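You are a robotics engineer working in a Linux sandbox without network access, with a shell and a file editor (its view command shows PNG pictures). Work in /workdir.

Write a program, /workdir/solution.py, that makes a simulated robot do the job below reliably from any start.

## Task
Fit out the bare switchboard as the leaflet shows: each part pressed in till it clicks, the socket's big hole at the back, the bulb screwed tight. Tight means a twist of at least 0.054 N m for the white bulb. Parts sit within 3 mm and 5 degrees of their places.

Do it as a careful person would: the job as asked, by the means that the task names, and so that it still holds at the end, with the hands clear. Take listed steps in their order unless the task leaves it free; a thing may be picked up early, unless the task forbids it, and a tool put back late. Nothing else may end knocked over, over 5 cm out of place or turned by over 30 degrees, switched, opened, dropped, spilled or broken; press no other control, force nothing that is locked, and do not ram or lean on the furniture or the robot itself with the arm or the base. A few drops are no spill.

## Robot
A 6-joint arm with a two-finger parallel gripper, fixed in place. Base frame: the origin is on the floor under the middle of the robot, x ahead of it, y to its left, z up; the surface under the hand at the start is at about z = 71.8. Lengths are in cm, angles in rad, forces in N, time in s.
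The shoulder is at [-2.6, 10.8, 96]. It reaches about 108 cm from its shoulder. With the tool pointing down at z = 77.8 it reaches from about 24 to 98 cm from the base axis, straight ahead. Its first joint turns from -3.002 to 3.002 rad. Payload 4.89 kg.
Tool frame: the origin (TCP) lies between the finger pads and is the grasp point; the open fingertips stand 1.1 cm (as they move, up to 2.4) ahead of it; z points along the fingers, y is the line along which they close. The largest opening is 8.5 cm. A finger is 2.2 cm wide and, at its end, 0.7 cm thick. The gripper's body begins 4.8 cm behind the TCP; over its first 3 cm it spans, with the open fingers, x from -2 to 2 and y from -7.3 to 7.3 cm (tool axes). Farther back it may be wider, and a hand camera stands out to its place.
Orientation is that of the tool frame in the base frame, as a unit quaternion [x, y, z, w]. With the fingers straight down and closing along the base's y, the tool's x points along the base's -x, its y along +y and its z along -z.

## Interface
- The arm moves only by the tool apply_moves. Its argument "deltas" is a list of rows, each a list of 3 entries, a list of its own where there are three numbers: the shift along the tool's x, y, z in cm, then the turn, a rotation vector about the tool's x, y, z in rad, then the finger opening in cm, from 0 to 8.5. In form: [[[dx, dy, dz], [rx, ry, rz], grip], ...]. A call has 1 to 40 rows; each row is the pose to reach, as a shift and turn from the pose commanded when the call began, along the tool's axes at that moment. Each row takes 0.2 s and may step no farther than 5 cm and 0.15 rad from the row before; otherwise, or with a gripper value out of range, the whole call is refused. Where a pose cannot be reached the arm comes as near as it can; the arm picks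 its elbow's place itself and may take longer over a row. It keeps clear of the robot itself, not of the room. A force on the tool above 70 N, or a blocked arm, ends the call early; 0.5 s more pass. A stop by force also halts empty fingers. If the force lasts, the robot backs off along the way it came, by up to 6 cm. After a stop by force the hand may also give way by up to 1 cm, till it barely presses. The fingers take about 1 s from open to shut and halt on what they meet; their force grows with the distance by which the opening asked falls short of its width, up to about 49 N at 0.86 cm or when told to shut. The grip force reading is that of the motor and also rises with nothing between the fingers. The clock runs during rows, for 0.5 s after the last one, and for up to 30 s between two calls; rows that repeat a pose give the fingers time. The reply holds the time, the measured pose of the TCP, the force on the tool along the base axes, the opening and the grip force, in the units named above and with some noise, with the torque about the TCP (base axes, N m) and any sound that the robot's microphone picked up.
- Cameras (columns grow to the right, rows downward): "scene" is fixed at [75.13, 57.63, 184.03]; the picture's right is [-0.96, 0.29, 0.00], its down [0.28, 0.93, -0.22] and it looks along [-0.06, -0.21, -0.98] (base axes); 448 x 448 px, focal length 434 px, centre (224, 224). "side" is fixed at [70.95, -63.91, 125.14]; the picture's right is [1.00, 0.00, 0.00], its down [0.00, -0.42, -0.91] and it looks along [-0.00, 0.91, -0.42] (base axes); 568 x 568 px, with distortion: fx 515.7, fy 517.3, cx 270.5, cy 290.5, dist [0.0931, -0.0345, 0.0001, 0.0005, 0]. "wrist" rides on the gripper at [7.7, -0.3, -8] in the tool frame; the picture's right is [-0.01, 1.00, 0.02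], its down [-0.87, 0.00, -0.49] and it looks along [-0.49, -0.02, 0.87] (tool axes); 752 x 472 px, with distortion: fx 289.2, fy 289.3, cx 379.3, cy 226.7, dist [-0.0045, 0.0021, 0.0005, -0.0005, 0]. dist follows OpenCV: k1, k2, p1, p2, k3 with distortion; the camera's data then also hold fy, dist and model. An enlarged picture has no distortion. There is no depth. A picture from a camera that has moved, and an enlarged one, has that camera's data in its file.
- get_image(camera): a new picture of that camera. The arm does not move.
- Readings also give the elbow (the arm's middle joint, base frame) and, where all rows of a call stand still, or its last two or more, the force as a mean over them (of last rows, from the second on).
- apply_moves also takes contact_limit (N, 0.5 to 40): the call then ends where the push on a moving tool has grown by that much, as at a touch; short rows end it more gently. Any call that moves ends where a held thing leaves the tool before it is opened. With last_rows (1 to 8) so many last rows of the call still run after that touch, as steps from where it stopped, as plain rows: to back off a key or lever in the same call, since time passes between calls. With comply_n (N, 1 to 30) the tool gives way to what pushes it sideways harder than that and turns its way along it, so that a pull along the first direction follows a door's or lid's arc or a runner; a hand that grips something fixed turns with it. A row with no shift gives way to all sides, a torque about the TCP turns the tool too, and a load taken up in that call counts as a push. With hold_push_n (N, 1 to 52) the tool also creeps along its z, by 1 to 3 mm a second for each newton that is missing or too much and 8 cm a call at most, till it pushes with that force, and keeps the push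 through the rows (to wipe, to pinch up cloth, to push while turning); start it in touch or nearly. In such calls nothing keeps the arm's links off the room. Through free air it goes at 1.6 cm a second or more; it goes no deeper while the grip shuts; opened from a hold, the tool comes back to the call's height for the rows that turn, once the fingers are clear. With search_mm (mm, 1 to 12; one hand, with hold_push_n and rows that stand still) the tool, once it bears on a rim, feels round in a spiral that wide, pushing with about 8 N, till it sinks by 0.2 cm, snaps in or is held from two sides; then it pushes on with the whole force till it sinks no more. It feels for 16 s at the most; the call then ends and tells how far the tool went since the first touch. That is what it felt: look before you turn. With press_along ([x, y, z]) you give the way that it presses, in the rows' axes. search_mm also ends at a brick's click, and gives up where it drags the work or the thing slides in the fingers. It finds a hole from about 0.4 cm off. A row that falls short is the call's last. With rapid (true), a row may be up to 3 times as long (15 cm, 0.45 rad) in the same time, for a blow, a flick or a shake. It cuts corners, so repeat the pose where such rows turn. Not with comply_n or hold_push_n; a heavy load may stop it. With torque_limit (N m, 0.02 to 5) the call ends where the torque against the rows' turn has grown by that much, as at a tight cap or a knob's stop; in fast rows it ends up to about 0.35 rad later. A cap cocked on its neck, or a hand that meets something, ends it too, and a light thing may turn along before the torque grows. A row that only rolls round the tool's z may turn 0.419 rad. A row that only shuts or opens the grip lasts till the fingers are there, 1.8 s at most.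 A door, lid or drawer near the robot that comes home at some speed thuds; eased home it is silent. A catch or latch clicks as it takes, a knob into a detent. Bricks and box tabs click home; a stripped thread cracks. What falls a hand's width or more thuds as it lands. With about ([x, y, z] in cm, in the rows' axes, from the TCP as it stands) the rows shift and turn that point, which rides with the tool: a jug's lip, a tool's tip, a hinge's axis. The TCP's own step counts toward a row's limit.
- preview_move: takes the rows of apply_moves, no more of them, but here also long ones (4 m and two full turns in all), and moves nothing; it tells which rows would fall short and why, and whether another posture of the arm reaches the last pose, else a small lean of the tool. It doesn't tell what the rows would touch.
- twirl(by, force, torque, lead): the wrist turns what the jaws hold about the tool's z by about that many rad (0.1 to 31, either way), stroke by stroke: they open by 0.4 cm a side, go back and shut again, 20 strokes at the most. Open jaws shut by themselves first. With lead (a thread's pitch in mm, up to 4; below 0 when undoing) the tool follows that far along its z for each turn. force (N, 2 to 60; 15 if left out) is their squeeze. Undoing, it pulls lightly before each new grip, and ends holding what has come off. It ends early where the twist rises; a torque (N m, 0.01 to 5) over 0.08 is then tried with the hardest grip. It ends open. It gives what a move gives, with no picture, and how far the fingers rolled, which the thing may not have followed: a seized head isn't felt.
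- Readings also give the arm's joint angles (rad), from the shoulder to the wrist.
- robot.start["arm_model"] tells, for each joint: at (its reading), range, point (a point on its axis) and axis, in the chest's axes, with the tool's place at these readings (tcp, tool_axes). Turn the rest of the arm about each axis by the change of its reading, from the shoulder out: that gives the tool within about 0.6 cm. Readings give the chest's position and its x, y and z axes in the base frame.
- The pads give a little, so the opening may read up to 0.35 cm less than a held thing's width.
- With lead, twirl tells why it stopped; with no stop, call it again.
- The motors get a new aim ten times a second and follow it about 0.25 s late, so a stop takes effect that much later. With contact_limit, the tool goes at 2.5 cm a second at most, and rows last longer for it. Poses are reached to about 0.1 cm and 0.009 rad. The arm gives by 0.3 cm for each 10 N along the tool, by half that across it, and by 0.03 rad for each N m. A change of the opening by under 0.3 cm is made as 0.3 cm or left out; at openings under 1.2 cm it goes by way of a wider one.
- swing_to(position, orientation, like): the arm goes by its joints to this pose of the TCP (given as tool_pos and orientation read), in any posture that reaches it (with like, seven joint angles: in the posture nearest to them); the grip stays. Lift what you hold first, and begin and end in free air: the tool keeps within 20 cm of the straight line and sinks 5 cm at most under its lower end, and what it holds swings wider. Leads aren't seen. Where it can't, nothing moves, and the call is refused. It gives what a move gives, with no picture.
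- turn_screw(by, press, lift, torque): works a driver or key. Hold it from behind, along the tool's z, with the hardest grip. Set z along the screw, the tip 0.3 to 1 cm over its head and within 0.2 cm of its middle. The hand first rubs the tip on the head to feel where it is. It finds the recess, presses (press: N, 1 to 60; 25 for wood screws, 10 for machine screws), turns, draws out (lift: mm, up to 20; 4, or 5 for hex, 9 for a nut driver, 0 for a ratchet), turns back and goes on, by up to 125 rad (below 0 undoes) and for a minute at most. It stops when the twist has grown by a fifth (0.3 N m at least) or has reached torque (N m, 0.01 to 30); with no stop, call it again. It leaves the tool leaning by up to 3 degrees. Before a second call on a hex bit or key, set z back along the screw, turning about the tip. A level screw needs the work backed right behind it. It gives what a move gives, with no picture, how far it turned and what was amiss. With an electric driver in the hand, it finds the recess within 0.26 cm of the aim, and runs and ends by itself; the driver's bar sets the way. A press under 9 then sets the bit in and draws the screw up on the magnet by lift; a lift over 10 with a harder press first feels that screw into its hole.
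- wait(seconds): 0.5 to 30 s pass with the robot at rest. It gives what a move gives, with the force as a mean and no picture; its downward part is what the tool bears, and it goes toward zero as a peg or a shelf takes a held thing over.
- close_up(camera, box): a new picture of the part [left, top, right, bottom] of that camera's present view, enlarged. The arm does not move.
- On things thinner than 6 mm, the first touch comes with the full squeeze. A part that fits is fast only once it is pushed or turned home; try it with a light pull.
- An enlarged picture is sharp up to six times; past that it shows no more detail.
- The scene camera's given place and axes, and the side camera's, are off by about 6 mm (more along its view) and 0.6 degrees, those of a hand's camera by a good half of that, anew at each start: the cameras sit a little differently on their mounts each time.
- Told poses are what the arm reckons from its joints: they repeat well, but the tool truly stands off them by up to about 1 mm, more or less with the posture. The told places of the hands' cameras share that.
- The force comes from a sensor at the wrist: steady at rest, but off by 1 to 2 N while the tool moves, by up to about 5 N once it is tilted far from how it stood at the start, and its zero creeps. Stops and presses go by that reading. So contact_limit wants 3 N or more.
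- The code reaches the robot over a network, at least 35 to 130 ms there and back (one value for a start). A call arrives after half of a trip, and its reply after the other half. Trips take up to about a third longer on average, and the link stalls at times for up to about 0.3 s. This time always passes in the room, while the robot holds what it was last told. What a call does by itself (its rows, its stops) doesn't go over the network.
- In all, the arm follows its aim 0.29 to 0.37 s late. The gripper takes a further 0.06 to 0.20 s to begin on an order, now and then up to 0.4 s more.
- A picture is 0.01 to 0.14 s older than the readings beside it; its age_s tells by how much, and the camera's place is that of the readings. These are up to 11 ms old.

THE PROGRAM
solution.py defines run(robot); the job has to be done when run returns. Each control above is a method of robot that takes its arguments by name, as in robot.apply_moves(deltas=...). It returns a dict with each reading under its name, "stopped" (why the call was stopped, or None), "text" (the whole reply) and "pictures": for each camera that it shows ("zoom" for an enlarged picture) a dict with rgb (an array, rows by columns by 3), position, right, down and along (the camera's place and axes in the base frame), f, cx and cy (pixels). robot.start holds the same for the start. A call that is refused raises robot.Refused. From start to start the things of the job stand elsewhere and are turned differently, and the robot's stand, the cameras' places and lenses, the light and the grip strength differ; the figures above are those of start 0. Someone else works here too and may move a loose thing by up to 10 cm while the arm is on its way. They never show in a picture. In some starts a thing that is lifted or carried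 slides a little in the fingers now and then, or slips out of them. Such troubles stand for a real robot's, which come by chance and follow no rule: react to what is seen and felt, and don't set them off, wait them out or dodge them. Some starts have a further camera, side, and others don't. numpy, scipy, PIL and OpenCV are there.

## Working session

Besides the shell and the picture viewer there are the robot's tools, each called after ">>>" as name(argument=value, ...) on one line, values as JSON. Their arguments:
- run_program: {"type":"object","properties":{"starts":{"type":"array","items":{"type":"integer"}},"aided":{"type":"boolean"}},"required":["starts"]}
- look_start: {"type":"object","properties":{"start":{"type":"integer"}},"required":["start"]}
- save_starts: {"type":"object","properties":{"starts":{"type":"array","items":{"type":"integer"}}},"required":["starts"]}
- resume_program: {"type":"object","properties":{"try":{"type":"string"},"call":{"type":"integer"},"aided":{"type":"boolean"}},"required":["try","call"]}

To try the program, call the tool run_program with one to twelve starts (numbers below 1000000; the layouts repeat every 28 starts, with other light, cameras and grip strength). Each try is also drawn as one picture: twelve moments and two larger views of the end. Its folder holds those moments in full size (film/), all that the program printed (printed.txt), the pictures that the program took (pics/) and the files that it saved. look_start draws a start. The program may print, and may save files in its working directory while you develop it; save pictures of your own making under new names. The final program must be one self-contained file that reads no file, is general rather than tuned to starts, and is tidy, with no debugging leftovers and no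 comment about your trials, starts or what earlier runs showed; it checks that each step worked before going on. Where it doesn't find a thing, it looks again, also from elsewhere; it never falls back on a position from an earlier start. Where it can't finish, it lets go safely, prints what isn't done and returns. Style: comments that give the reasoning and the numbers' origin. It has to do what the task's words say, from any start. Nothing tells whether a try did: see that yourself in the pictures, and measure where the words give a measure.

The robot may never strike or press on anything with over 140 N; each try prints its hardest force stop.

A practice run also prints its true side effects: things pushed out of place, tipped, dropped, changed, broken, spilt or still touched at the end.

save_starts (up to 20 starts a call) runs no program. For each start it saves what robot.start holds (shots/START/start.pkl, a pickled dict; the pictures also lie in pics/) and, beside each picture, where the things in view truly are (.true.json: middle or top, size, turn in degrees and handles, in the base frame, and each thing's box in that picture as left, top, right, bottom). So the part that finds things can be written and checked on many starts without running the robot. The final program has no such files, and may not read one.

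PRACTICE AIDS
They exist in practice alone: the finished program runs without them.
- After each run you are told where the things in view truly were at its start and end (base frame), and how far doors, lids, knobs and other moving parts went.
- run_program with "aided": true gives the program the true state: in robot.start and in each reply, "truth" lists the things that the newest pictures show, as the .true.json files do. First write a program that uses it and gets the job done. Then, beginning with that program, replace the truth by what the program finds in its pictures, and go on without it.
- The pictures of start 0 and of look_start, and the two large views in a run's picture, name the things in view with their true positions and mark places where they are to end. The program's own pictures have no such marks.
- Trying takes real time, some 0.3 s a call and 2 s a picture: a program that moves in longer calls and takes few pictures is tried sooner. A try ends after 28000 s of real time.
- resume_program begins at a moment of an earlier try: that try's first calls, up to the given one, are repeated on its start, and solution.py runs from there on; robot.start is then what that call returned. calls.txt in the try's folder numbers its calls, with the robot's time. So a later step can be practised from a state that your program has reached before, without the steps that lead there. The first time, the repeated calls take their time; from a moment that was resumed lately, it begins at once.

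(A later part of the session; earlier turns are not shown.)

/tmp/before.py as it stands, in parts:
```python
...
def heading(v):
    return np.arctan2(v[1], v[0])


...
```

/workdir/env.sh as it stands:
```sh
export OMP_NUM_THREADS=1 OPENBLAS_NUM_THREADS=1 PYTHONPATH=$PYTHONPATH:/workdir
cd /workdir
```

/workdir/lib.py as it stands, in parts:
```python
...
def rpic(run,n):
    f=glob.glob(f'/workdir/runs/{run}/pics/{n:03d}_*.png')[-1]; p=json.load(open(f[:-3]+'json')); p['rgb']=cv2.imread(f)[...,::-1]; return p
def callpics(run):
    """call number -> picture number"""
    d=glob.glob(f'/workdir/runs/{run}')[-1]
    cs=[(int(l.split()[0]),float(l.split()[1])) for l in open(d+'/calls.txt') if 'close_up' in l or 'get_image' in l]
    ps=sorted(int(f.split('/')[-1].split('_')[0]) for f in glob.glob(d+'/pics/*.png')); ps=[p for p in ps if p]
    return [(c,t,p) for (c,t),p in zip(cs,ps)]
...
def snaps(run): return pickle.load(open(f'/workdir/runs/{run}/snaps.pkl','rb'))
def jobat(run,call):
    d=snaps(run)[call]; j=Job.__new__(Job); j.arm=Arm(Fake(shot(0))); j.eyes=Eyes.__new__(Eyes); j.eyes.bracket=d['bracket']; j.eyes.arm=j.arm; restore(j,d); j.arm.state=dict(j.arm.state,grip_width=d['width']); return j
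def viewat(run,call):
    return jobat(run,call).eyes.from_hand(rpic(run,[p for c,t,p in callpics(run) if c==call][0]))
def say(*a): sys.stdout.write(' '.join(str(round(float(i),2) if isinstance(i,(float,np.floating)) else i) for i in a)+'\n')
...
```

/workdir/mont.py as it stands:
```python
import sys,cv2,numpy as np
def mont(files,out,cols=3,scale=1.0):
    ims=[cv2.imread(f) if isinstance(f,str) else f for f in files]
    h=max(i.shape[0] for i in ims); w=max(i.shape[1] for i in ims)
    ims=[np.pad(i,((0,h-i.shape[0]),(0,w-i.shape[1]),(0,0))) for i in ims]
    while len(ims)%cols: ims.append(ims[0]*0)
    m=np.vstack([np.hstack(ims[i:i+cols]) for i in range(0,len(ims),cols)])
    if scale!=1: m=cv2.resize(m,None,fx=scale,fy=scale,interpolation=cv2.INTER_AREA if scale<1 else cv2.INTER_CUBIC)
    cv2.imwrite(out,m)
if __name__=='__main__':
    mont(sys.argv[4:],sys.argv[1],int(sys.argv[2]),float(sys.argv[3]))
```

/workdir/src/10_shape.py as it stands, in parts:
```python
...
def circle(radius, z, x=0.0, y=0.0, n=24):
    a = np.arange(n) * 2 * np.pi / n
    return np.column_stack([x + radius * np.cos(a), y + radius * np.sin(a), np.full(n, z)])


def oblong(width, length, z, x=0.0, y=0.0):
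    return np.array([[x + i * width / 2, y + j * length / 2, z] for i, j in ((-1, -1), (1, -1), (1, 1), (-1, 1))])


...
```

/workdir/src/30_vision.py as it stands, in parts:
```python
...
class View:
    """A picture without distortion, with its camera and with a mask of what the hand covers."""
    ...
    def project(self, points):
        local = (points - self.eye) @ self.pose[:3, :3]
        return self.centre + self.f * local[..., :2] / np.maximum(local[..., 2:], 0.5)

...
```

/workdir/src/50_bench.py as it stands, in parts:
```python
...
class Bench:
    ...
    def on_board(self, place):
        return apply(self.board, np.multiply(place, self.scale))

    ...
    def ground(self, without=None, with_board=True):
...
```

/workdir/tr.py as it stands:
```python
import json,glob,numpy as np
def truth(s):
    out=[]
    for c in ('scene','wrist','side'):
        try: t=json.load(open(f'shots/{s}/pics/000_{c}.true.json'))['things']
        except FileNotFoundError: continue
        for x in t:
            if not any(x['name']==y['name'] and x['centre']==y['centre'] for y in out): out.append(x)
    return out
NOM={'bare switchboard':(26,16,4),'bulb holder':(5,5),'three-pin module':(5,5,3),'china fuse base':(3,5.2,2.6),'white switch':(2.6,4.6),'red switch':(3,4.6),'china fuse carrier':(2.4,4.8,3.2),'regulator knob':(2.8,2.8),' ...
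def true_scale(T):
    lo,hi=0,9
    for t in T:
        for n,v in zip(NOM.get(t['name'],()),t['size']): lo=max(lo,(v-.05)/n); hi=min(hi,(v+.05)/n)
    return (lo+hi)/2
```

```bash
cd /workdir; head -60 runs/024_start259/log.txt | cut -c1-180; ls runs/024_start259; cat src/99_dev.py src/01_note.py
```

```text
5 leaflet 0.65 [97.8  10.29 71.92] -0.95 0.97
7 board 0.94 [82.79 45.56 76.79] 1.06
16 calibration [-0.01 -0.01 -0.39  0.2   0.   -0.01  0.   -0.06 -0.35  0.7  -0.02] [1. 1. 1. 1. 1.]
22 touch 0.22
26 board 0.96 [79.66 44.17 78.86] 1.0
35 calibration [-0.    0.12 -0.29 -0.07 -0.   -0.01  0.   -0.08 -0.28  0.53 -0.01] [1. 1. 1. 1. 1.]
41 touch 0.01
43 leaflet 0.66 [92.16  6.44 72.74] -0.79 0.97
45 tray 0.74 [55.22 65.   72.25] -0.81
47 tray 0.7 [55.27 65.02 72.24] -0.8
51     seen [('red switch', 0.86, 0), ('pilot lamp', 0.78, 89), ('adaptor', 0.95, 0), ('regulator', 0.88, 0), ('socket', 0.84, 0), ('bulb', 0.88, 0), ('fuse base', 0.87, 0), ('bulb
55     seen [('red switch', 0.82, 0), ('pilot lamp', 0.61, 88), ('white switch', 0.74, 0), ('fuse carrier', 0.73, 111)] 0
59     seen [('adaptor', 0.91, 0), ('knob', 0.77, 20)] 2
63     seen [('red switch', 0.82, 0), ('bulb', 0.87, 0)] 3
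67     seen [('socket', 0.82, 0), ('bulb holder', 0.86, 0), ('white switch', 0.7, 0)] 7
71     seen [('red switch', 0.8, 0), ('white switch', 0.74, 0), ('fuse carrier', 0.7, 111)] 8
75     seen [('knob', 0.77, 13)] 9
75 == bulb holder 169.1 62.22
77     board 0.94 [-0.02  0.03 -0.01]
80     slid [-0.49 -1.42  0.  ] [-0.57 -1.07 -0.04] [ 2.29  7.46 -0.28] None
85     board 0.92 [ 0.07  0.02 -0.  ]
89     seen [('bulb holder', 0.9, 0)] 10
89     plan True 0.54 [5.93 6.  ] 3.26 4.46
91     last look 0.95 [-0.02  0.04  0.  ]
94     grip 3.26 3.23 56.6 [-0.01  0.02  1.28]
95     weight -0.55
97     held 0.77 0.77 [0.01 0.03 0.01] [ 0. -0. -0.]
100     held 0.82 0.82 [-0.  0.  0.] [ 0. -0. -0.]
101     board 0.96 [ 0.06  0.03 -0.  ]
104     touch 1.16 [-0.   -0.03] 5.98
105     push 20 0.55 [-2.54 -1.35 11.59] None
106     push 28 0.42 [-6.21 -3.52 26.38] None
107     heard: snap 222.6
107     push 32 0.04 [-5.04 -0.97 28.56] None
117     board 0.78 [ 0.   -0.02 -0.  ]
117     seated 0.89 [ 0.01 -0.01 -0.  ] [ 0.  0. -0.]
117 == socket 233.7 66.94
121     seen [('socket', 0.9, 0), ('regulator', 0.87, 0)] 10
121     plan True 0.01 [0. 0.] 5.26 6.46
123     last look 0.96 [-0.04 -0.    0.  ]
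126     grip 5.26 5.25 54.2 [-0.02  0.09  0.55]
127     weight -0.56
129     held 0.93 0.93 [0.02 0.03 0.  ] [ 0. -0. -0.]
132     held 0.9 0.9 [ 0.01  0.   -0.01] [-0.  0. -0.]
133     board 0.96 [-0.08 -0.01 -0.  ]
136     touch 1.11 [-0.02 -0.03] 0.02
137     push 20 0.51 [-2.91 -0.91 12.95] None
138     heard: snap 269.8
138     push 28 -0.01 [-5.83 -1.99 23.3 ] None
144 !! Trying again: no place to look from.
148     board 0.87 [ 0.01  0.02 -0.  ]
152     seen [('socket', 0.69, 0)] 11
152 !! Trying again: no clear way there.
156     board 0.86 [-0.01  0.02 -0.  ]
160     seen [('socket', 0.74, 0)] 12
160 !! Trying again: no clear way there.
164     board 0.84 [-0.   -0.03 -0.  ]
168     seen [('socket', 0.83, 0)] 12
168 !! Trying again: no clear way there.
172     board 0.86 [-0.    0.02 -0.  ]
calls.txt
film
film.png
log.txt
pics
printed.txt
snaps.pkl
solution.py


def run(robot, _run=run, _init=Job.__init__):  # DEV
    def init(j, r):
        _init(j, r); Tap.job = j
        if RESUME:
            restore(j, pickle.loads(base64.b64decode(RESUME))); j.look_round = j.survey = lambda: None
            if ONE_STEP:
                def one(f=j.fit_next): f(); raise Trouble("dev stop")
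                j.fit_next = one
    Job.__init__ = init
    try:
        _run(Tap(robot))
    except Exception:
        note(traceback.format_exc()); raise
    finally:
        note("end", time.process_time())
        open("log.txt", "w").write("\n".join(Tap.log) + "\n"); pickle.dump(Tap.snaps, open("snaps.pkl", "wb"))
import time, pickle, traceback, base64  # DEV
np.set_printoptions(precision=2, suppress=True, linewidth=200)  # DEV
RESUME = None  # DEV
ONE_STEP = True  # DEV


class Tap:  # DEV
    n, job, snaps, log = 0, None, {}, []

    def __init__(s, r): s.r = r; s.start = r.start; s.Refused = r.Refused

    def __getattr__(s, name):
        def f(**k):
            Tap.n += 1
            o = getattr(s.r, name)(**k)
            j = Tap.job
            if o.get("stopped") and "changed by as much" not in o["stopped"] and name != "twirl": note("    stop:", o["stopped"][:110])
            if j:
                P = lambda p: p and (p.name, p.pose.copy())
                Tap.snaps[Tap.n] = dict({a: b for a, b in j.__dict__.items() if a not in ("arm", "eyes") and not callable(b)}, clutter=list(j.clutter), loose=[P(p) for p in j.loose],
                                        fitted=[P(p) for p in j.fitted], held=P(j.held), mount=j.eyes.mount, cast=j.eyes.cast, bracket=j.eyes.bracket, opening=j.arm.opening,
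                                        reply={a: b for a, b in o.items() if a != "pictures"}, call=(name, k), width=j.arm.width)
            return o
        return f


def note(*items):  # DEV
    Tap.log.append(f"{Tap.n} " + " ".join(str(round(float(i), 2) if isinstance(i, (float, np.floating)) else i) for i in items))


def print(*items, _print=print, **k):  # DEV
    note("!!", *items); _print(*items, **k)


def restore(j, d):  # DEV
    j.picked, j.felt, j.fast, j.doubts = [], [], False, set()
    for a, b in d.items():
        if a not in ("mount", "cast", "bracket", "opening", "reply", "call", "width"): setattr(j, a, b)
    P = lambda p: p and Part(p[0], j.scale, p[1])
    j.loose, j.fitted, j.held = [P(p) for p in j.loose], [P(p) for p in j.fitted], P(j.held)
    j.eyes.mount, j.eyes.cast, j.arm.opening = d["mount"], d.get("cast", (1.04, 1.01, .95)), d["opening"]
```

```bash
cd /workdir; . ./env.sh; cat > exp/u1.py <<'E'
from lib import *
run='024_start259'
S=snaps(run); say(sorted(S)[-60:])
for c in (133,144,152):
    c=max(k for k in S if k<=c)
    j=jobat(run,c); g=j.ground()
    say(c,j.board[:3,3],np.degrees(heading(j.board[:,0])),j.table,[ (p.name,p.middle) for p in j.loose], j.clutter, j.felt)
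    say([ (l.min(0),l.max(0)) for l in j.leaflet])
im=np.clip((g.exact-j.table)*12,0,255).astype('u1')
cv2.imwrite('v/a.png',cv2.applyColorMap(im,cv2.COLORMAP_TURBO)[::-1])
E
python3 exp/u1.py
```

```text
[191, 192, 193, 194, 195, 196, 197, 198, 199, 200, 201, 202, 203, 204, 205, 206, 207, 208, 209, 210, 211, 212, 213, 214, 215, 216, 217, 218, 219, 220, 221, 222, 223, 224, 225, 226, 227, 228, 229, 230, 231, 232, 233, 234, 235, 236, 237, 238, 239, 240, 241, 242, 243, 244, 245, 246, 247, 248, 249, 250]
133 [79.75 43.17 76.54] -58.73 72.33 [('regulator', array([53.02, 68.37, 74.95])), ('knob', array([68.56, 69.5 , 73.68])), ('red switch', array([63.66, 56.74, 74.68])), ('white switch', array([55.14, 50.1 , 74.75])), ('fuse carrier', array([62.26, 50.27, 74.48])), ('white switch', array([38.56, 69.32, 74.72])), ('bulb', array([68.83, 61.29, 77.05])), ('adaptor', array([57.78, 73.23, 75.05])), ('pilot lamp', array([50.  , 62.34, 74.3 ])), ('fuse base', array([60.35, 61.  , 74.56]))] [array([43.59, 85.56, 74.13]), array([91.31, 63.77, 74.13]), array([69.57, 31.64, 74.13]), array([34.77, 85.4 , 74.13]), array([31.27, 83.9 , 74.13]), array([38.27, 88.15, 74.13]), array([35.52, 76.4 , 74.13]), array([29.77, 88.65, 74.13]), array([71.41, 83.99, 74.13]), array([72.41, 83.24, 74.13])] []
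[(array([78.02, -7.95, 72.65]), array([114.75,  29.18,  99.44])), (array([78.57, -7.41, 72.64]), array([118.49,  32.78,  73.1 ]))]
144 [79.68 43.16 76.54] -58.84 72.33 [('regulator', array([53.02, 68.37, 74.95])), ('knob', array([68.56, 69.5 , 73.68])), ('red switch', array([63.66, 56.74, 74.68])), ('white switch', array([55.14, 50.1 , 74.75])), ('fuse carrier', array([62.26, 50.27, 74.48])), ('white switch', array([38.56, 69.32, 74.72])), ('bulb', array([68.83, 61.29, 77.05])), ('adaptor', array([57.78, 73.23, 75.05])), ('pilot lamp', array([50.  , 62.34, 74.3 ])), ('fuse base', array([60.35, 61.  , 74.56])), ('socket', array([87.32, 37.36, 76.63]))] [array([43.59, 85.56, 74.13]), array([91.31, 63.77, 74.13]), array([69.57, 31.64, 74.13]), array([34.77, 85.4 , 74.13]), array([31.27, 83.9 , 74.13]), array([38.27, 88.15, 74.13]), array([35.52, 76.4 , 74.13]), array([29.77, 88.65, 74.13]), array([71.41, 83.99, 74.13]), array([72.41, 83.24, 74.13])] []
[(array([78.02, -7.95, 72.65]), array([114.75,  29.18,  99.44])), (array([78.57, -7.41, 72.64]), array([118.49,  32.78,  73.1 ]))]
152 [79.68 43.18 76.54] -58.86 72.33 [('regulator', array([53.02, 68.37, 74.95])), ('knob', array([68.56, 69.5 , 73.68])), ('red switch', array([63.66, 56.74, 74.68])), ('white switch', array([55.14, 50.1 , 74.75])), ('fuse carrier', array([62.26, 50.27, 74.48])), ('white switch', array([38.56, 69.32, 74.72])), ('bulb', array([68.83, 61.29, 77.05])), ('adaptor', array([57.78, 73.23, 75.05])), ('pilot lamp', array([50.  , 62.34, 74.3 ])), ('fuse base', array([60.35, 61.  , 74.56])), ('socket', array([87.32, 37.36, 76.63]))] [array([43.59, 85.56, 74.13]), array([91.31, 63.77, 74.13]), array([69.57, 31.64, 74.13]), array([34.77, 85.4 , 74.13]), array([31.27, 83.9 , 74.13]), array([38.27, 88.15, 74.13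]), array([35.52, 76.4 , 74.13]), array([29.77, 88.65, 74.13]), array([71.41, 83.99, 74.13]), array([72.41, 83.24, 74.13])] []
[(array([78.02, -7.95, 72.65]), array([114.75,  29.18,  99.44])), (array([78.57, -7.41, 72.64]), array([118.49,  32.78,  73.1 ]))]
```

View /workdir/v/a.png

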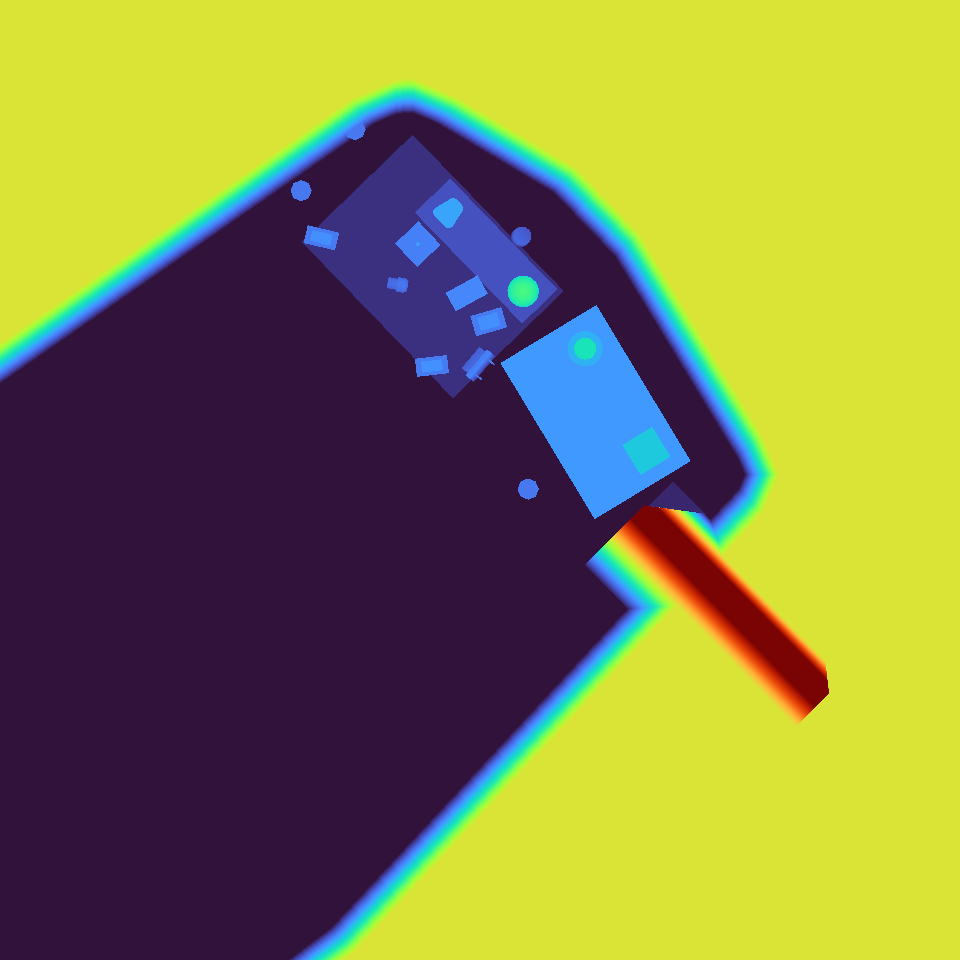

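```bash
cd /workdir; cat src/32_find.py; grep -n LEAFLET src/*.py | head -20
```

```text
# ------------------------------------------------------------------ finding the large things

LEVEL = (0.003, 0.003, 0.2, 2, 2, 0.1)  # slack for a thing that stands flat on the table
ON_TABLE = (0.0005, 0.0005, 0.2, 2, 2, 0.01)  # the same, once the table's height has been felt
UPRIGHT = (0.0001, 0.0001, 0.3, 2, 2, 2)  # and for one that stands straight at any height


def find_outlines(view, outlines, middle, radius, scales, yaws, cell=0.35):
    """The likeliest (pose, scale) of a wooden thing's outlines, level at the height of middle and within radius
    of it. The picture is redrawn as if seen from straight above, where each turn and size is one correlation."""
    half = int((norm(outlines[0][:, :2], axis=1).max() + 1.5) * max(scales) / cell) + 2
    steps = np.arange(-int(radius / cell) - half, int(radius / cell) + half + 1) * cell
    ground = np.dstack([*np.meshgrid(steps, steps), np.zeros((len(steps),) * 2)]) + middle
    pixels = view.project(ground).astype(np.float32)
    blur = 1 if view.density(middle) * cell < 3 else 2
    above = cv2.remap(view.tone(blur), pixels[..., 0], pixels[..., 1], cv2.INTER_LINEAR,
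                      borderMode=cv2.BORDER_REPLICATE)
    shown = cv2.erode(view.shows(pixels).astype(np.uint8), None)
    warmth = above[..., 0] / above[..., 2]  # wood is redder than the grey counter, whatever the colour cast
    wood = np.clip((warmth - np.percentile(warmth, 30)) / 0.12, 0, 1) * shown
    features = np.dstack([line_map(above, shown, 1.1), wood]).astype(np.float32)
    points, ways, _ = map(np.array, zip(*[piece for outline in outlines for piece in along_outline(outline, cell)]))
    rim, rim_ways, _ = map(np.array, zip(*along_outline(outlines[0], cell)))
    found = []
    for scale, yaw in itertools.product(scales, yaws):
        R = turn(Z * yaw)
        pattern = np.zeros((2 * half + 1, 2 * half + 1, 3), np.float32)
        for places, channels, values in ((points, slice(2), doubled(ways @ R[:2].T)),
                                         (rim + 1.2 * np.cross(Z, rim_ways), 2, 1),
                                         (rim - 1.2 * np.cross(Z, rim_ways), 2, -0.5)):
            column, row = np.rint(places @ R[:2].T * scale / cell).astype(int).T + half
            np.add.at(pattern, (row, column, channels), values)
        _, score, _, (column, row) = cv2.minMaxLoc(cv2.matchTemplate(features, pattern, cv2.TM_CCORR))
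        found.append((score, pose(R, ground[row + half, column + half]), scale))
    return [item[1:] for item in sorted(found, key=lambda item: -item[0])[:8]]


@functools.lru_cache(None)
def board_shape(scale, count=0):
    """The board with so many of its parts fitted."""
    solids, marks = list(BOARD_SOLIDS), list(BOARD_MARKS)
    for name, seat in STEPS[:count]:
        kind = KINDS[name]
        solids += [(colour, corners + seat)
                   for colour, corners in kind["solids"] if corners[:, 2].max() > kind["depth"] + 0.05]
        marks += [(colour, outline + seat) for colour, outline in kind["marks"]]
    return Shape(solids, marks, scale, 0.5)


def fit_board(views, T, shape, reaches, slack=(0.004, 0.004, 0.2, 2, 2, 2)):
    """The board's (share of edges seen, pose) near a guess. The share is about 0.8 on it, under 0.45 elsewhere."""
    pixel = 1 / views[0].density(T[:3, 3])
    T = fit_pose(shape, T, views, [max(reach, 1.5 * pixel) for reach in reaches], slack=slack)
    return edge_share(shape, T, views, max(0.08, 0.6 * pixel), least=12, inner=0.2), T


def find_board(view, middle, radius, scales, count=0):
    """The board's (share of edges seen, pose, scale), with so many parts fitted."""
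    fits, outlines = [], [oblong(26, 16, 0)] + BOARD_HOLES[count:]
    for guess, scale in find_outlines(view, outlines, middle, radius, scales, np.radians(range(0, 360, 4))):
        for half_turn in (0, np.pi):
            T = guess @ pose(turn(Z * half_turn))
            fits.append((*fit_board([view], T, board_shape(scale, count), (1, 0.6, 0.4, 0.15)), scale))
    return max(fits, key=lambda item: item[0])


def find_tray(view, middle, radius, scale):
    """The tray's (share of edges seen, pose); middle lies on the table."""
    shape, fits = Shape(TRAY_SOLIDS, (), scale, 0.7), []
    for T, _ in find_outlines(view, TRAY_OUTLINES, middle + Z, radius, [scale], np.radians(range(0, 360, 3))):
        for half_turn in (0, np.pi):
            guess = shifted(T, -Z) @ pose(turn(Z * half_turn))
            guess = fit_pose(shape, guess, [view], (1, 0.6, 0.4, 0.3), slack=LEVEL)
            fits.append((edge_share(shape, guess, [view], 0.15, least=150), guess))
    return max(fits, key=lambda item: item[0])


def find_leaflet(views, middle, radius):
    """The leaflet's (share of edges seen, pose, scale), facing the robot; middle lies on the table."""
    places = grid(*[np.arange(-radius, radius, 1.4)] * 2, [0]) + middle
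    corners = LEAFLET_CARD[[0, 2, 6, 4]]
    points, ways, _ = map(np.array, zip(*along_outline(corners, 4)))
    inner = points + 0.12 * (corners.mean(0) - points)
    papers = [(v.rgb.min(2) > 0.7 * v.rgb.max(2)) & (v.rgb.max(2) > 1.2 * np.median(v.rgb)) for v in views]
    papers = [cv2.blur(paper.astype(np.float32), (7, 7)) for paper in papers]
    found = []
    for scale, yaw in itertools.product((0.93, 0.97, 1.02, 1.06),
                                        heading(middle) - np.pi / 2 + np.radians(np.arange(-60, 70, 5))):
        R, score = turn(Z * yaw), 0
        for view, paper in zip(views, papers):
            rim = places[:, None] + scale * points @ R.T
            pixels = view.project(rim)
            lines = view.at(view.lines(0.7 * view.density(middle)), pixels)
            agree = (lines * doubled(view.project(rim + ways @ R.T) - pixels)).sum(2)
            pale = view.at(paper, view.project(places[:, None] + scale * inner @ R.T))
            score = score + ((agree + 0.5 * pale - 0.3) * view.shows(pixels)).mean(1)
        found.append((score.max(), pose(R, places[score.argmax()]), scale))
    fits = []
    for (_, T, rough), change in itertools.product(sorted(found, key=lambda item: -item[0])[:4],
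                                                   np.linspace(-0.04, 0.04, 5)):
        scale = rough + change
        card = Shape([("white", LEAFLET_CARD)], (), scale, 1.0)
        T = fit_pose(card, T, views, (2.5, 1.5, 0.8, 0.5), slack=LEVEL)
        fits.append((edge_share(card, T, views, 0.25, least=100), T, scale))
    return max(fits, key=lambda item: item[0])


src/20_parts.py:120:LEAFLET_CARD = np.array([[x, y + back, z] for x in (-20, 20) for y, z in ((0, 0), (12.8, 27.2)) for back in (0, 0.15)])
src/20_parts.py:121:LEAFLET_BULK = np.vstack([LEAFLET_CARD * [1.02, 1, 1.01] - 0.4 * Y,
src/20_parts.py:123:LEAFLET_FOOT = box(40, 18.4, 0, 0.3, 0, 9.2)
src/32_find.py:81:    corners = LEAFLET_CARD[[0, 2, 6, 4]]
src/32_find.py:102:        card = Shape([("white", LEAFLET_CARD)], (), scale, 1.0)
src/50_bench.py:176:        self.leaflet = [apply(T, corners * scale) for corners in (LEAFLET_BULK, LEAFLET_FOOT)]
```

View /workdir/runs/024_start259/film.png

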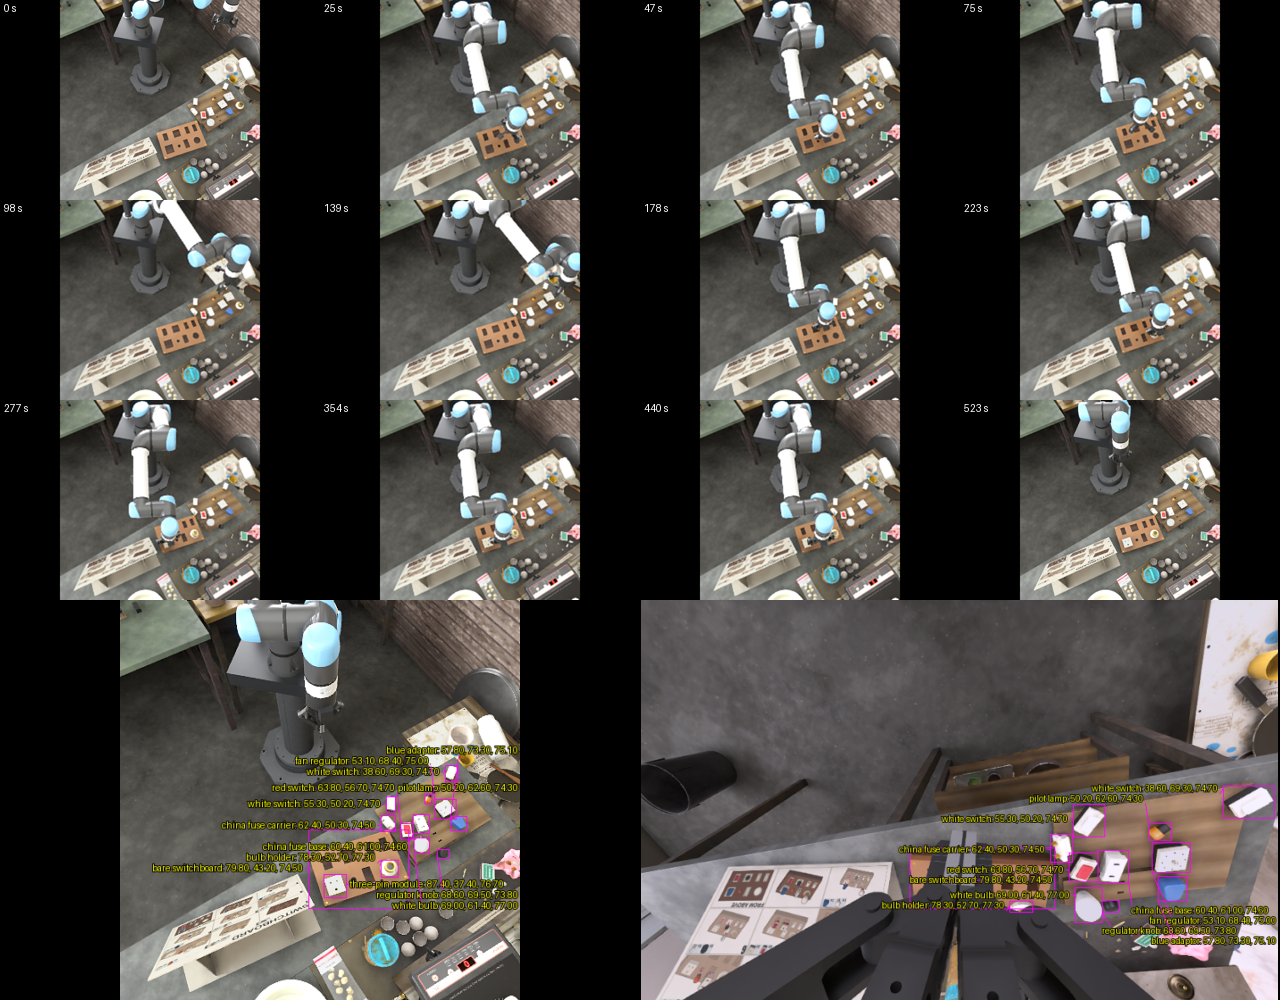

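```bash
cd /workdir; . ./env.sh; cat tr.py; cat > exp/u2.py <<'E'
from lib import *
t=truth(7)
for k,v in t.items():
    if any(w in k for w in('leaf','board','tray')): say(k,v)
run='024_start259'
say(callpics(run)[:5])
j=jobat(run,152)
v=viewat(run,5)
v.pose=v.told@j.eyes.mount
im=v.rgb[...,::-1].copy()
for l in j.leaflet:
    for p in v.project(l): cv2.circle(im,tuple(p.astype(int)),3,(0,0,255),-1)
for p in v.project(j.on_board(oblong(26,16,0))): cv2.circle(im,tuple(p.astype(int)),3,(0,255,0),-1)
cv2.imwrite('v/a.png',cv2.resize(im,None,fx=1.5,fy=1.5))
E
python3 exp/u2.py; sed -n 112,130p src/20_parts.py
```

```text
import json,glob,numpy as np
def truth(s):
    out=[]
    for c in ('scene','wrist','side'):
        try: t=json.load(open(f'shots/{s}/pics/000_{c}.true.json'))['things']
        except FileNotFoundError: continue
        for x in t:
            if not any(x['name']==y['name'] and x['centre']==y['centre'] for y in out): out.append(x)
    return out
NOM={'bare switchboard':(26,16,4),'bulb holder':(5,5),'three-pin module':(5,5,3),'china fuse base':(3,5.2,2.6),'white switch':(2.6,4.6),'red switch':(3,4.6),'china fuse carrier':(2.4,4.8,3.2),'regulator knob':(2.8,2.8),'fittings board':(31,22)}
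def true_scale(T):
    lo,hi=0,9
    for t in T:
        for n,v in zip(NOM.get(t['name'],()),t['size']): lo=max(lo,(v-.05)/n); hi=min(hi,(v+.05)/n)
    return (lo+hi)/2

# The wooden tray that the parts come on, with a raised rack along its back; its origin is on the table.
TRAY_TOP = 0.85
TRAY_SOLIDS = [("wood", box(31, 22, 0, TRAY_TOP)), ("wood", box(22, 7, TRAY_TOP, 1.75, 3.7, 7))]
RACK_HOLES = np.array([[x, 7, 0] for x in (-4.3, 3.8, 11.4)])
TRAY_OUTLINES = [oblong(31, 22, 0), oblong(22, 7, 0, 3.7, 7)]

# The leaflet is a card that leans back over a foot plate; its origin is the middle of its lower edge.
LEAFLET_CARD = np.array([[x, y + back, z] for x in (-20, 20) for y, z in ((0, 0), (12.8, 27.2)) for back in (0, 0.15)])
LEAFLET_BULK = np.vstack([LEAFLET_CARD * [1.02, 1, 1.01] - 0.4 * Y,
                          oblong(40, 13, 0, 0, 6.5), oblong(26, 18.4, 0, 0, 9.2)])
LEAFLET_FOOT = box(40, 18.4, 0, 0.3, 0, 9.2)

# ------------------------------------------------------------------ the hand's shape

PAD_WIDTH, PAD_THICKNESS, PAD_LENGTH = 2.2, 0.75, 3.75
WIDE_OPEN = 8.5

Traceback (most recent call last):
  File "/workdir/exp/u2.py", line 3, in <module>
    for k,v in t.items():
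               ^^^^^^^
AttributeError: 'list' object has no attribute 'items'
```

```bash
cd /workdir; . ./env.sh; cat > exp/u2.py <<'E'
from lib import *
t=truth(7)
for v in t:
    if any(w in v['name'] for w in('leaf','board','tray')): say(v)
run='024_start259'
say(callpics(run)[:5])
j=jobat(run,152)
v=viewat(run,5)
v.pose=v.told@j.eyes.mount
im=v.rgb[...,::-1].copy()
for l in j.leaflet:
    for p in v.project(l): cv2.circle(im,tuple(p.astype(int)),3,(0,0,255),-1)
for p in v.project(j.on_board(oblong(26,16,0))): cv2.circle(im,tuple(p.astype(int)),3,(0,255,0),-1)
s=View(rpic(run,callpics(run)[1][2])); im2=s.rgb[...,::-1].copy()
for l in j.leaflet:
    for p in s.project(l): cv2.circle(im2,tuple(p.astype(int)),1,(0,0,255),-1)
im2=cv2.resize(im2,(708,708))
cv2.imwrite('v/a.png',np.hstack([cv2.resize(im,None,fx=1.5,fy=1.5),im2]))
E
python3 exp/u2.py; grep -h " leaflet" runs/02[234]_start*/log.txt | awk 'NR%2==0' | head -40
```

```text
{'name': 'bare switchboard', 'centre': [83.1, 45.3, 74.5], 'size': [27.3, 16.8, 4.2], 'yaw': -59.0, 'tilt': 0, 'foot_top_z': [72.4, 76.6], 'box': [259, 151, 323, 246]}
[(1, 0.1, 1), (2, 0.1, 2), (5, 10.8, 6), (7, 15.8, 9), (9, 20.4, 11)]
24 leaflet 0.8 [89.13  5.66 71.9 ] -0.83 0.95
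25 leaflet 0.87 [90.38 13.97 72.85] -0.68 0.98
24 leaflet 0.81 [95.21 11.19 72.14] -0.76 0.97
25 leaflet 0.83 [95.27 11.4  72.32] -0.96 0.93
23 leaflet 0.64 [98.12  8.92 72.27] -0.94 0.95
24 leaflet 0.78 [87.05 14.74 71.74] -0.96 0.95
23 leaflet 0.85 [88.09 13.11 71.98] -0.74 0.97
25 leaflet 0.69 [94.95  1.33 72.59] -0.94 0.91
24 leaflet 0.75 [95.6   3.13 71.83] -0.88 0.97
24 leaflet 0.67 [91.35 17.01 71.61] -0.95 0.93
24 leaflet 0.7 [95.43 10.88 72.58] -0.94 0.91
24 leaflet 0.71 [94.53 11.63 72.64] -0.97 0.91
25 leaflet 0.82 [96.13 11.44 71.6 ] -0.96 0.95
25 leaflet 0.72 [85.57 13.2  72.3 ] -0.9 0.99
25 leaflet 0.67 [99.17 13.72 72.32] -0.96 0.93
24 leaflet 0.67 [96.8  11.86 71.9 ] -0.86 0.91
24 leaflet 0.77 [90.14 -8.38 72.29] -1.04 0.95
25 leaflet 0.75 [97.86 -0.29 71.62] -1.1 0.91
24 leaflet 0.8 [91.19 16.61 71.22] -0.94 0.99
24 leaflet 0.77 [97.5  10.98 71.19] -0.92 0.93
43 leaflet 0.75 [96.64 21.51 71.21] -0.83 0.97
24 leaflet 0.74 [91.47 11.51 71.22] -0.74 0.91
24 leaflet 0.78 [93.02  4.15 72.55] -1.09 0.95
25 leaflet 0.83 [88.69  4.25 72.88] -0.87 0.91
24 leaflet 0.67 [96.79 11.87 71.93] -0.85 0.91
45 leaflet 0.84 [88.68  4.17 72.87] -0.87 0.91
24 leaflet 0.84 [86.5   6.05 71.94] -1.12 0.91
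24 leaflet 0.83 [89.98 13.9  73.13] -0.69 0.97
23 leaflet 0.73 [97.06 -1.39 72.17] -0.88 0.95
24 leaflet 0.72 [91.97  2.47 72.75] -0.91 0.91
25 leaflet 0.73 [95.34 11.39 72.26] -0.75 0.97
24 leaflet 0.8 [94.35 11.4  72.85] -0.97 0.91
43 leaflet 0.66 [92.16  6.44 72.74] -0.79 0.97
24 leaflet 0.86 [86.96 14.8  71.76] -0.97 0.95
23 leaflet 0.77 [88.62 12.99 71.74] -0.76 0.98
25 leaflet 0.78 [90.34 -8.47 72.1 ] -1.06 0.95
```

View /workdir/v/a.png

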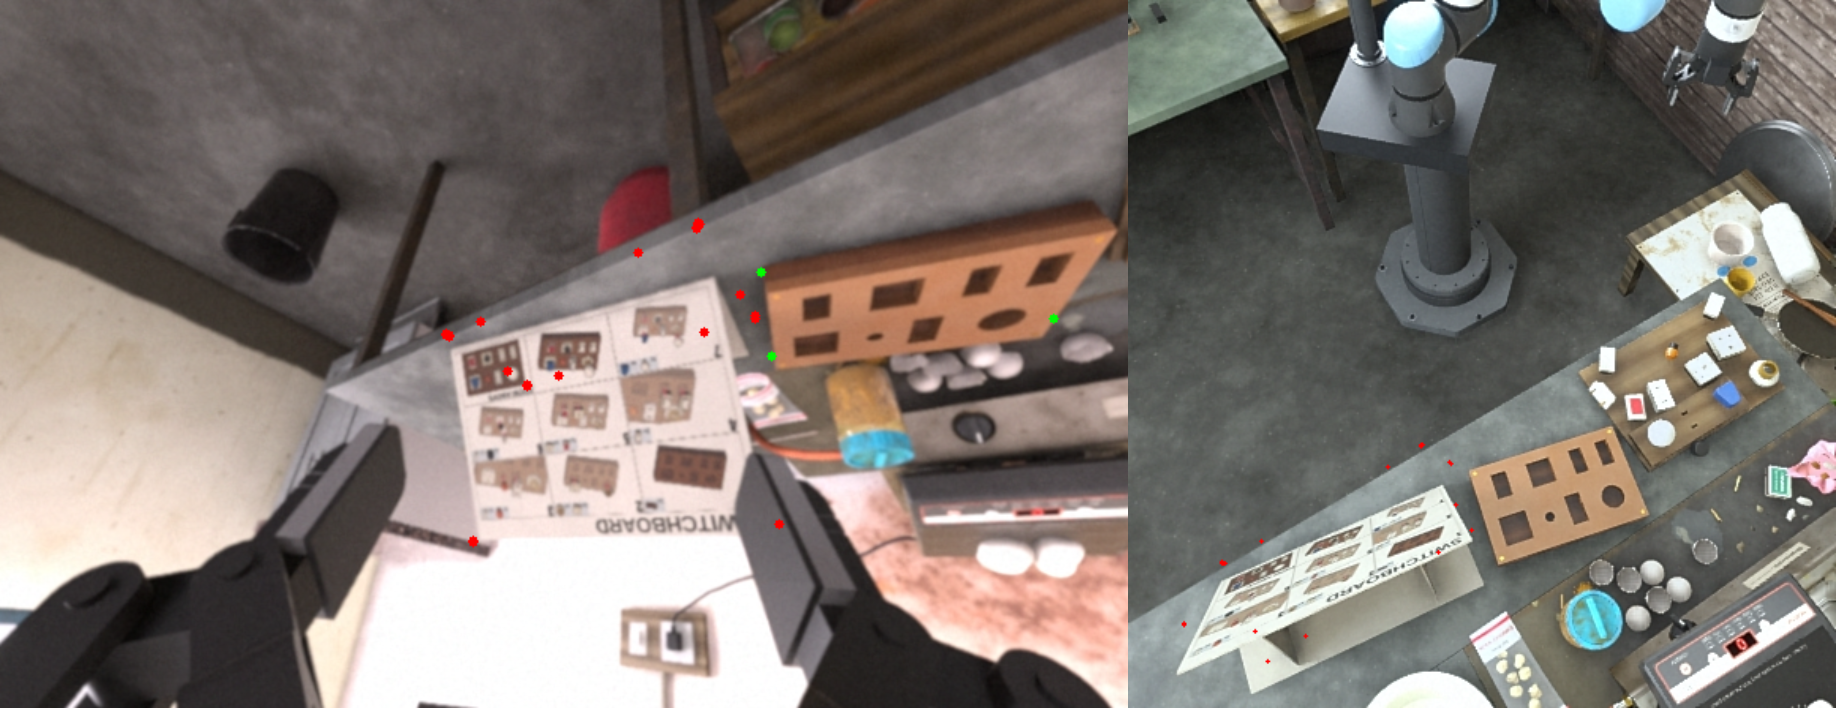

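```bash
cd /workdir; . ./env.sh; cat src/30_vision.py | sed -n 1,207p
```

```text
# ------------------------------------------------------------------ pictures and fitting


def camera_pose(picture):
    axes = np.column_stack([picture["right"], picture["down"], picture["along"]])
    return pose(Rotation.from_matrix(axes).as_matrix(), picture["position"])


class View:
    """A picture without distortion, with its camera and with a mask of what the hand covers."""

    def __init__(self, picture, mount=np.eye(4), cast=1.0):
        self.rgb, self.f, self.cast = np.ascontiguousarray(picture["rgb"]), picture["f"], np.float32(cast)
        self.centre = np.array([picture["cx"], picture["cy"]]) - 0.5  # pixel i spans i to i + 1
        if "dist" in picture:
            lens = np.array([[self.f, 0, self.centre[0]], [0, picture["fy"], self.centre[1]], [0, 0, 1]])
            ideal = lens.copy()
            ideal[1, 1] = self.f
            self.rgb = cv2.undistort(self.rgb, lens, np.array(picture["dist"], float), None, ideal)
        self.size = np.array(self.rgb.shape[1::-1])
        self.told = camera_pose(picture)
        self.pose = self.told @ mount
        self.free = np.ones(self.rgb.shape[:2], np.uint8)
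        self._tones, self._lines = {}, {}

    @property
    def eye(self):
        return self.pose[:3, 3]

    def project(self, points):
        local = (points - self.eye) @ self.pose[:3, :3]
        return self.centre + self.f * local[..., :2] / np.maximum(local[..., 2:], 0.5)

    def rays(self, pixels):
        flat = (np.asarray(pixels, float) - self.centre) / self.f
        return unit(np.concatenate([flat, np.ones_like(flat[..., :1])], -1)) @ self.pose[:3, :3].T

    def on_level(self, pixels, z):
        rays = self.rays(pixels)
        return self.eye + rays * (z - self.eye[2]) / rays[..., 2:]

    def density(self, point):
        """Pixels to the cm at a point."""
        return self.f / max(3.0, (point - self.eye) @ self.pose[:3, 2])

    def cover(self, corners):
        outline = cv2.convexHull(np.clip(self.project(corners), -9000, 9000).astype(np.int32))
        cv2.fillConvexPoly(self.free, outline, 0)

    def at(self, image, pixels):
        column, row = ((pixels[..., i] + 0.5).astype(np.int32).clip(0, self.size[i] - 1) for i in (0, 1))
        return image.reshape(-1, *image.shape[2:]).take(row * self.size[0] + column, axis=0)

    def shows(self, pixels):
        return (pixels > 2).all(-1) & (pixels < self.size - 3).all(-1) & (self.at(self.free, pixels) > 0)

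    def tone(self, blur=1):
        """The square root of the colours, so that edges in the dark count about as much as bright ones."""
        if blur not in self._tones:
            self._tones[blur] = cv2.GaussianBlur(np.sqrt(self.rgb.astype(np.float32) + 8), (0, 0), blur)
        return self._tones[blur]

    def greys(self):
        """The tints of all pixels that are nearly grey."""
        rgb = cv2.blur(self.rgb, (3, 3)).astype(np.float32)
        grey = rgb[(rgb.min(2) > 0.65 * rgb.max(2)) & (rgb.max(2) < 245) & (rgb.min(2) > 40)]
        return grey / grey.mean(1, keepdims=True)

    def colours(self):
        """For each pixel, which of the HUES it may be."""
        rgb = (cv2.blur(self.rgb, (3, 3)).astype(np.float32) + 1) / self.cast
        r, g, b = np.moveaxis(rgb, -1, 0)
        low, high = rgb.min(2), rgb.max(2)
        white = min(255, max(np.percentile(low, 99), 2.6 * np.median(low)))  # the counter has a third of its brightness
        pale, warm = low > 0.62 * high, (b < 0.65 * r) & (g > 0.55 * r)
        self.dev = rgb  # DEV
        return np.dstack([pale & (low > 0.42 * white), pale & (low > 0.64 * white),
                          (high < 0.5 * white) & (high - low < 24),
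                          (b < 0.54 * r) & (g < 0.72 * r) & (g - b > 0.13 * r) & (r - g > 52),
                          (g < 0.55 * r) & (g - b < 0.2 * r) & (r > 100), (b > 1.35 * r) & (b - r > 18),
                          warm, low > 0.5 * high, warm])

    def lines(self, spread):
        spread = round(1.25 ** round(np.log(max(spread, 1)) / np.log(1.25)), 2)
        if spread not in self._lines:
            self._lines[spread] = line_map(self.tone(), cv2.erode(self.free, np.ones((5, 5))), spread)
        return self._lines[spread]


def line_map(tone, valid, spread):
    """The edges of a picture, smeared by spread pixels, as (cos, sin) of twice their direction.
    Its product with that of a model's edge is about 1 on a like edge, and averages to 0 in clutter."""
    dx, dy = cv2.Sobel(tone, -1, 1, 0) / 4, cv2.Sobel(tone, -1, 0, 1) / 4
    xx, yy, xy = (dx * dx).sum(2), (dy * dy).sum(2), (dx * dy).sum(2)
    thin = cv2.Canny((dx * 1000).astype(np.int16), (dy * 1000).astype(np.int16), 60, 100, L2gradient=True) > 0
    lines = np.dstack([yy - xx, -2 * xy]) * (thin * valid / (xx + yy + 0.3 ** 2))[..., None]
    lines = cv2.GaussianBlur(lines.astype(np.float32), (0, 0), spread) * np.float32(2.5 * spread)
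    return lines / np.maximum(1, norm(lines, axis=2, keepdims=True))


def doubled(direction):
    x, y = np.moveaxis(unit(direction), -1, 0)
    return np.stack([x * x - y * y, 2 * x * y], -1).astype(np.float32)


class Edges:
    """Where a picture shows the edges of a shape, sought within reach (cm) of where a pose puts them."""

    def __init__(self, shape, T, view, reach, others=()):
        index, bounds = shape.edges_seen(apply(inverse(T), view.eye))
        points = apply(T, shape.point[index])
        keep = view.shows(view.project(points)) & ~hidden(points, view.eye, others)
        index, bounds, points = index[keep], bounds[keep], points[keep]
        self.local, self.length, self.colour = shape.point[index], shape.length[index], shape.edge_colour[index]
        self.bounds, self.is_mark, self.view = bounds, shape.is_mark[index], view
        self.plane, self.strength, self.miss = np.zeros((0, 3)), np.zeros(0), np.zeros(0)
        if not len(index):
            return
        pixels = view.project(points)
        along = view.project(points + 0.01 * shape.tangent[index] @ T[:3, :3].T) - pixels
        density = view.f / np.maximum((points - view.eye) @ view.pose[:3, 2], 3)
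        self.length = self.length * np.minimum(1, norm(along, axis=1) / (0.01 * density))  # as foreshortened
        along = unit(along)
        outward = view.project(points + 0.01 * (shape.face_a + shape.face_b)[index] @ T[:3, :3].T) - pixels
        outward[self.is_mark] = (view.project(points + 0.01 * shape.face_b[index] @ T[:3, :3].T) - pixels)[self.is_mark]
        across = along[:, ::-1] * [1, -1]
        across *= np.where((across * outward).sum(1) < 0, -1, 1)[:, None]

        span = np.maximum(2.5, reach * density)
        blur = 1 if np.median(span) < 18 else 2 if np.median(span) < 36 else 4
        steps = np.linspace(-1, 1, 25)
        line = (pixels[:, None] + across[:, None] * (span[:, None] * steps)[..., None])

        def tone(offset):
            where = (line + blur * offset[:, None]).astype(np.float32)
            return cv2.remap(view.tone(blur), where[..., 0], where[..., 1], cv2.INTER_LINEAR,
                             borderMode=cv2.BORDER_REPLICATE)

        change = tone(across) - tone(-across)
        contrast = np.maximum(0, norm(change, axis=2) - 0.7 * norm(tone(along) - tone(-along), axis=2))
        # White plastic is brighter than what lies round it; dark plastic and holes are darker.
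        expected = np.isin(self.colour, ("dark", "hole")).astype(int) - (self.colour == "white")
        likely = np.where((expected * bounds)[:, None] * change.sum(2) < 0, 0.25, 1) * contrast
        peak = np.zeros_like(contrast)
        peak[:, 1:-1] = (contrast[:, 1:-1] > contrast[:, :-2]) & (contrast[:, 1:-1] >= contrast[:, 2:])
        best = np.clip((peak * np.sqrt(likely) * np.exp(-steps ** 2)).argmax(1), 1, len(steps) - 2)
        rows = np.arange(len(best))
        a, b, c = (contrast[rows, best + k] for k in (-1, 0, 1))
        vertex = np.clip((a - c) / np.minimum(2 * (a - 2 * b + c), -1e-9), -0.5, 0.5)  # of a parabola through the peak
        offset = span * (steps[best] + (steps[1] - steps[0]) * vertex)
        found = pixels + across * offset[:, None]
        # Each edge piece found has to lie in a plane through the eye; its normal is kept in the camera's axes.
        self.plane = unit(np.cross(view.rays(found), view.rays(found + along))) @ view.pose[:3, :3]
        self.strength = np.clip(((peak * likely)[rows, best] - 0.08) / 0.35, 0, 1)  # grain alone gives about 0.1
        self.miss = offset / density

    def support(self, tolerance):
        """For each edge piece, from 0 to 1, how plainly the picture shows it just there."""
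        return self.strength * np.exp(-0.5 * (self.miss / tolerance) ** 2)

    def errors(self, T, camera=None, scale=1.0):
        camera = self.view.pose if camera is None else camera
        return (apply(inverse(camera) @ T, self.local * scale) * self.plane).sum(1)


def hidden(points, eye, others):
    """Which points are behind one of the others, given as (shape, pose)."""
    result = np.zeros(len(points), bool)
    for shape, T in others:
        near = np.flatnonzero(norm(np.cross(unit(points - eye), apply(T, shape.middle) - eye), axis=1) < shape.radius)
        if len(near):
            result[near] |= shape.hides(apply(inverse(T), points[near]), apply(inverse(T), eye))
    return result


def fit_pose(shape, T, views, reaches, others=(), slack=(0.5, 0.5, 0.5, 2, 2, 2), axes=np.eye(3)):
    """Move a shape till its edges lie on those in the views, seeking them within ever less reach.
    slack tells how far the pose given may be wrong: three turns and three shifts, in the axes given."""
    first = T
    frame = np.kron(np.eye(2), axes)
    prior = frame @ np.diag(1 / np.square(slack)) @ frame.T
    for reach in reaches:
        seen = [Edges(shape, T, view, reach, others) for view in views]
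        planes = np.vstack([e.plane @ e.view.pose[:3, :3].T for e in seen])
        local = np.vstack([e.local for e in seen]) - shape.middle
        trust = np.concatenate([e.strength * e.length for e in seen])
        for spread in (reach / 2, reach / 4, reach / 5):
            error = np.concatenate([e.errors(T) for e in seen])
            # Stray edges count for little, and none for more than the models are worth: half a millimetre.
            weight = trust / (1 + (error / spread) ** 2) / (spread ** 2 + 0.05 ** 2)
            slope = np.hstack([np.cross(local @ T[:3, :3].T, planes), planes])
            middle = apply(T, shape.middle)
            strayed = np.r_[turn_vector(T[:3, :3] @ first[:3, :3].T), middle - apply(first, shape.middle)]
            step = -np.linalg.solve(slope.T * weight @ slope + prior, slope.T @ (weight * error) + prior @ strayed)
            T = shifted(turned(T, step[:3], middle), step[3:])
    return T


def edge_share(shape, T, views, tolerance, least=1.0, inner=1.0):
    """The share of a shape's edges that the views bear out, counted on at least so many cm of them.
    inner is the weight of edges within one piece of plastic, which often don't show."""
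    seen = [Edges(shape, T, view, 2.5 * tolerance) for view in views]
    weights = np.concatenate([e.length * np.where(e.bounds | (e.colour == "wood"), 1, inner) for e in seen])
    return np.concatenate([e.support(tolerance) for e in seen]) @ weights / max(least, weights.sum())
```

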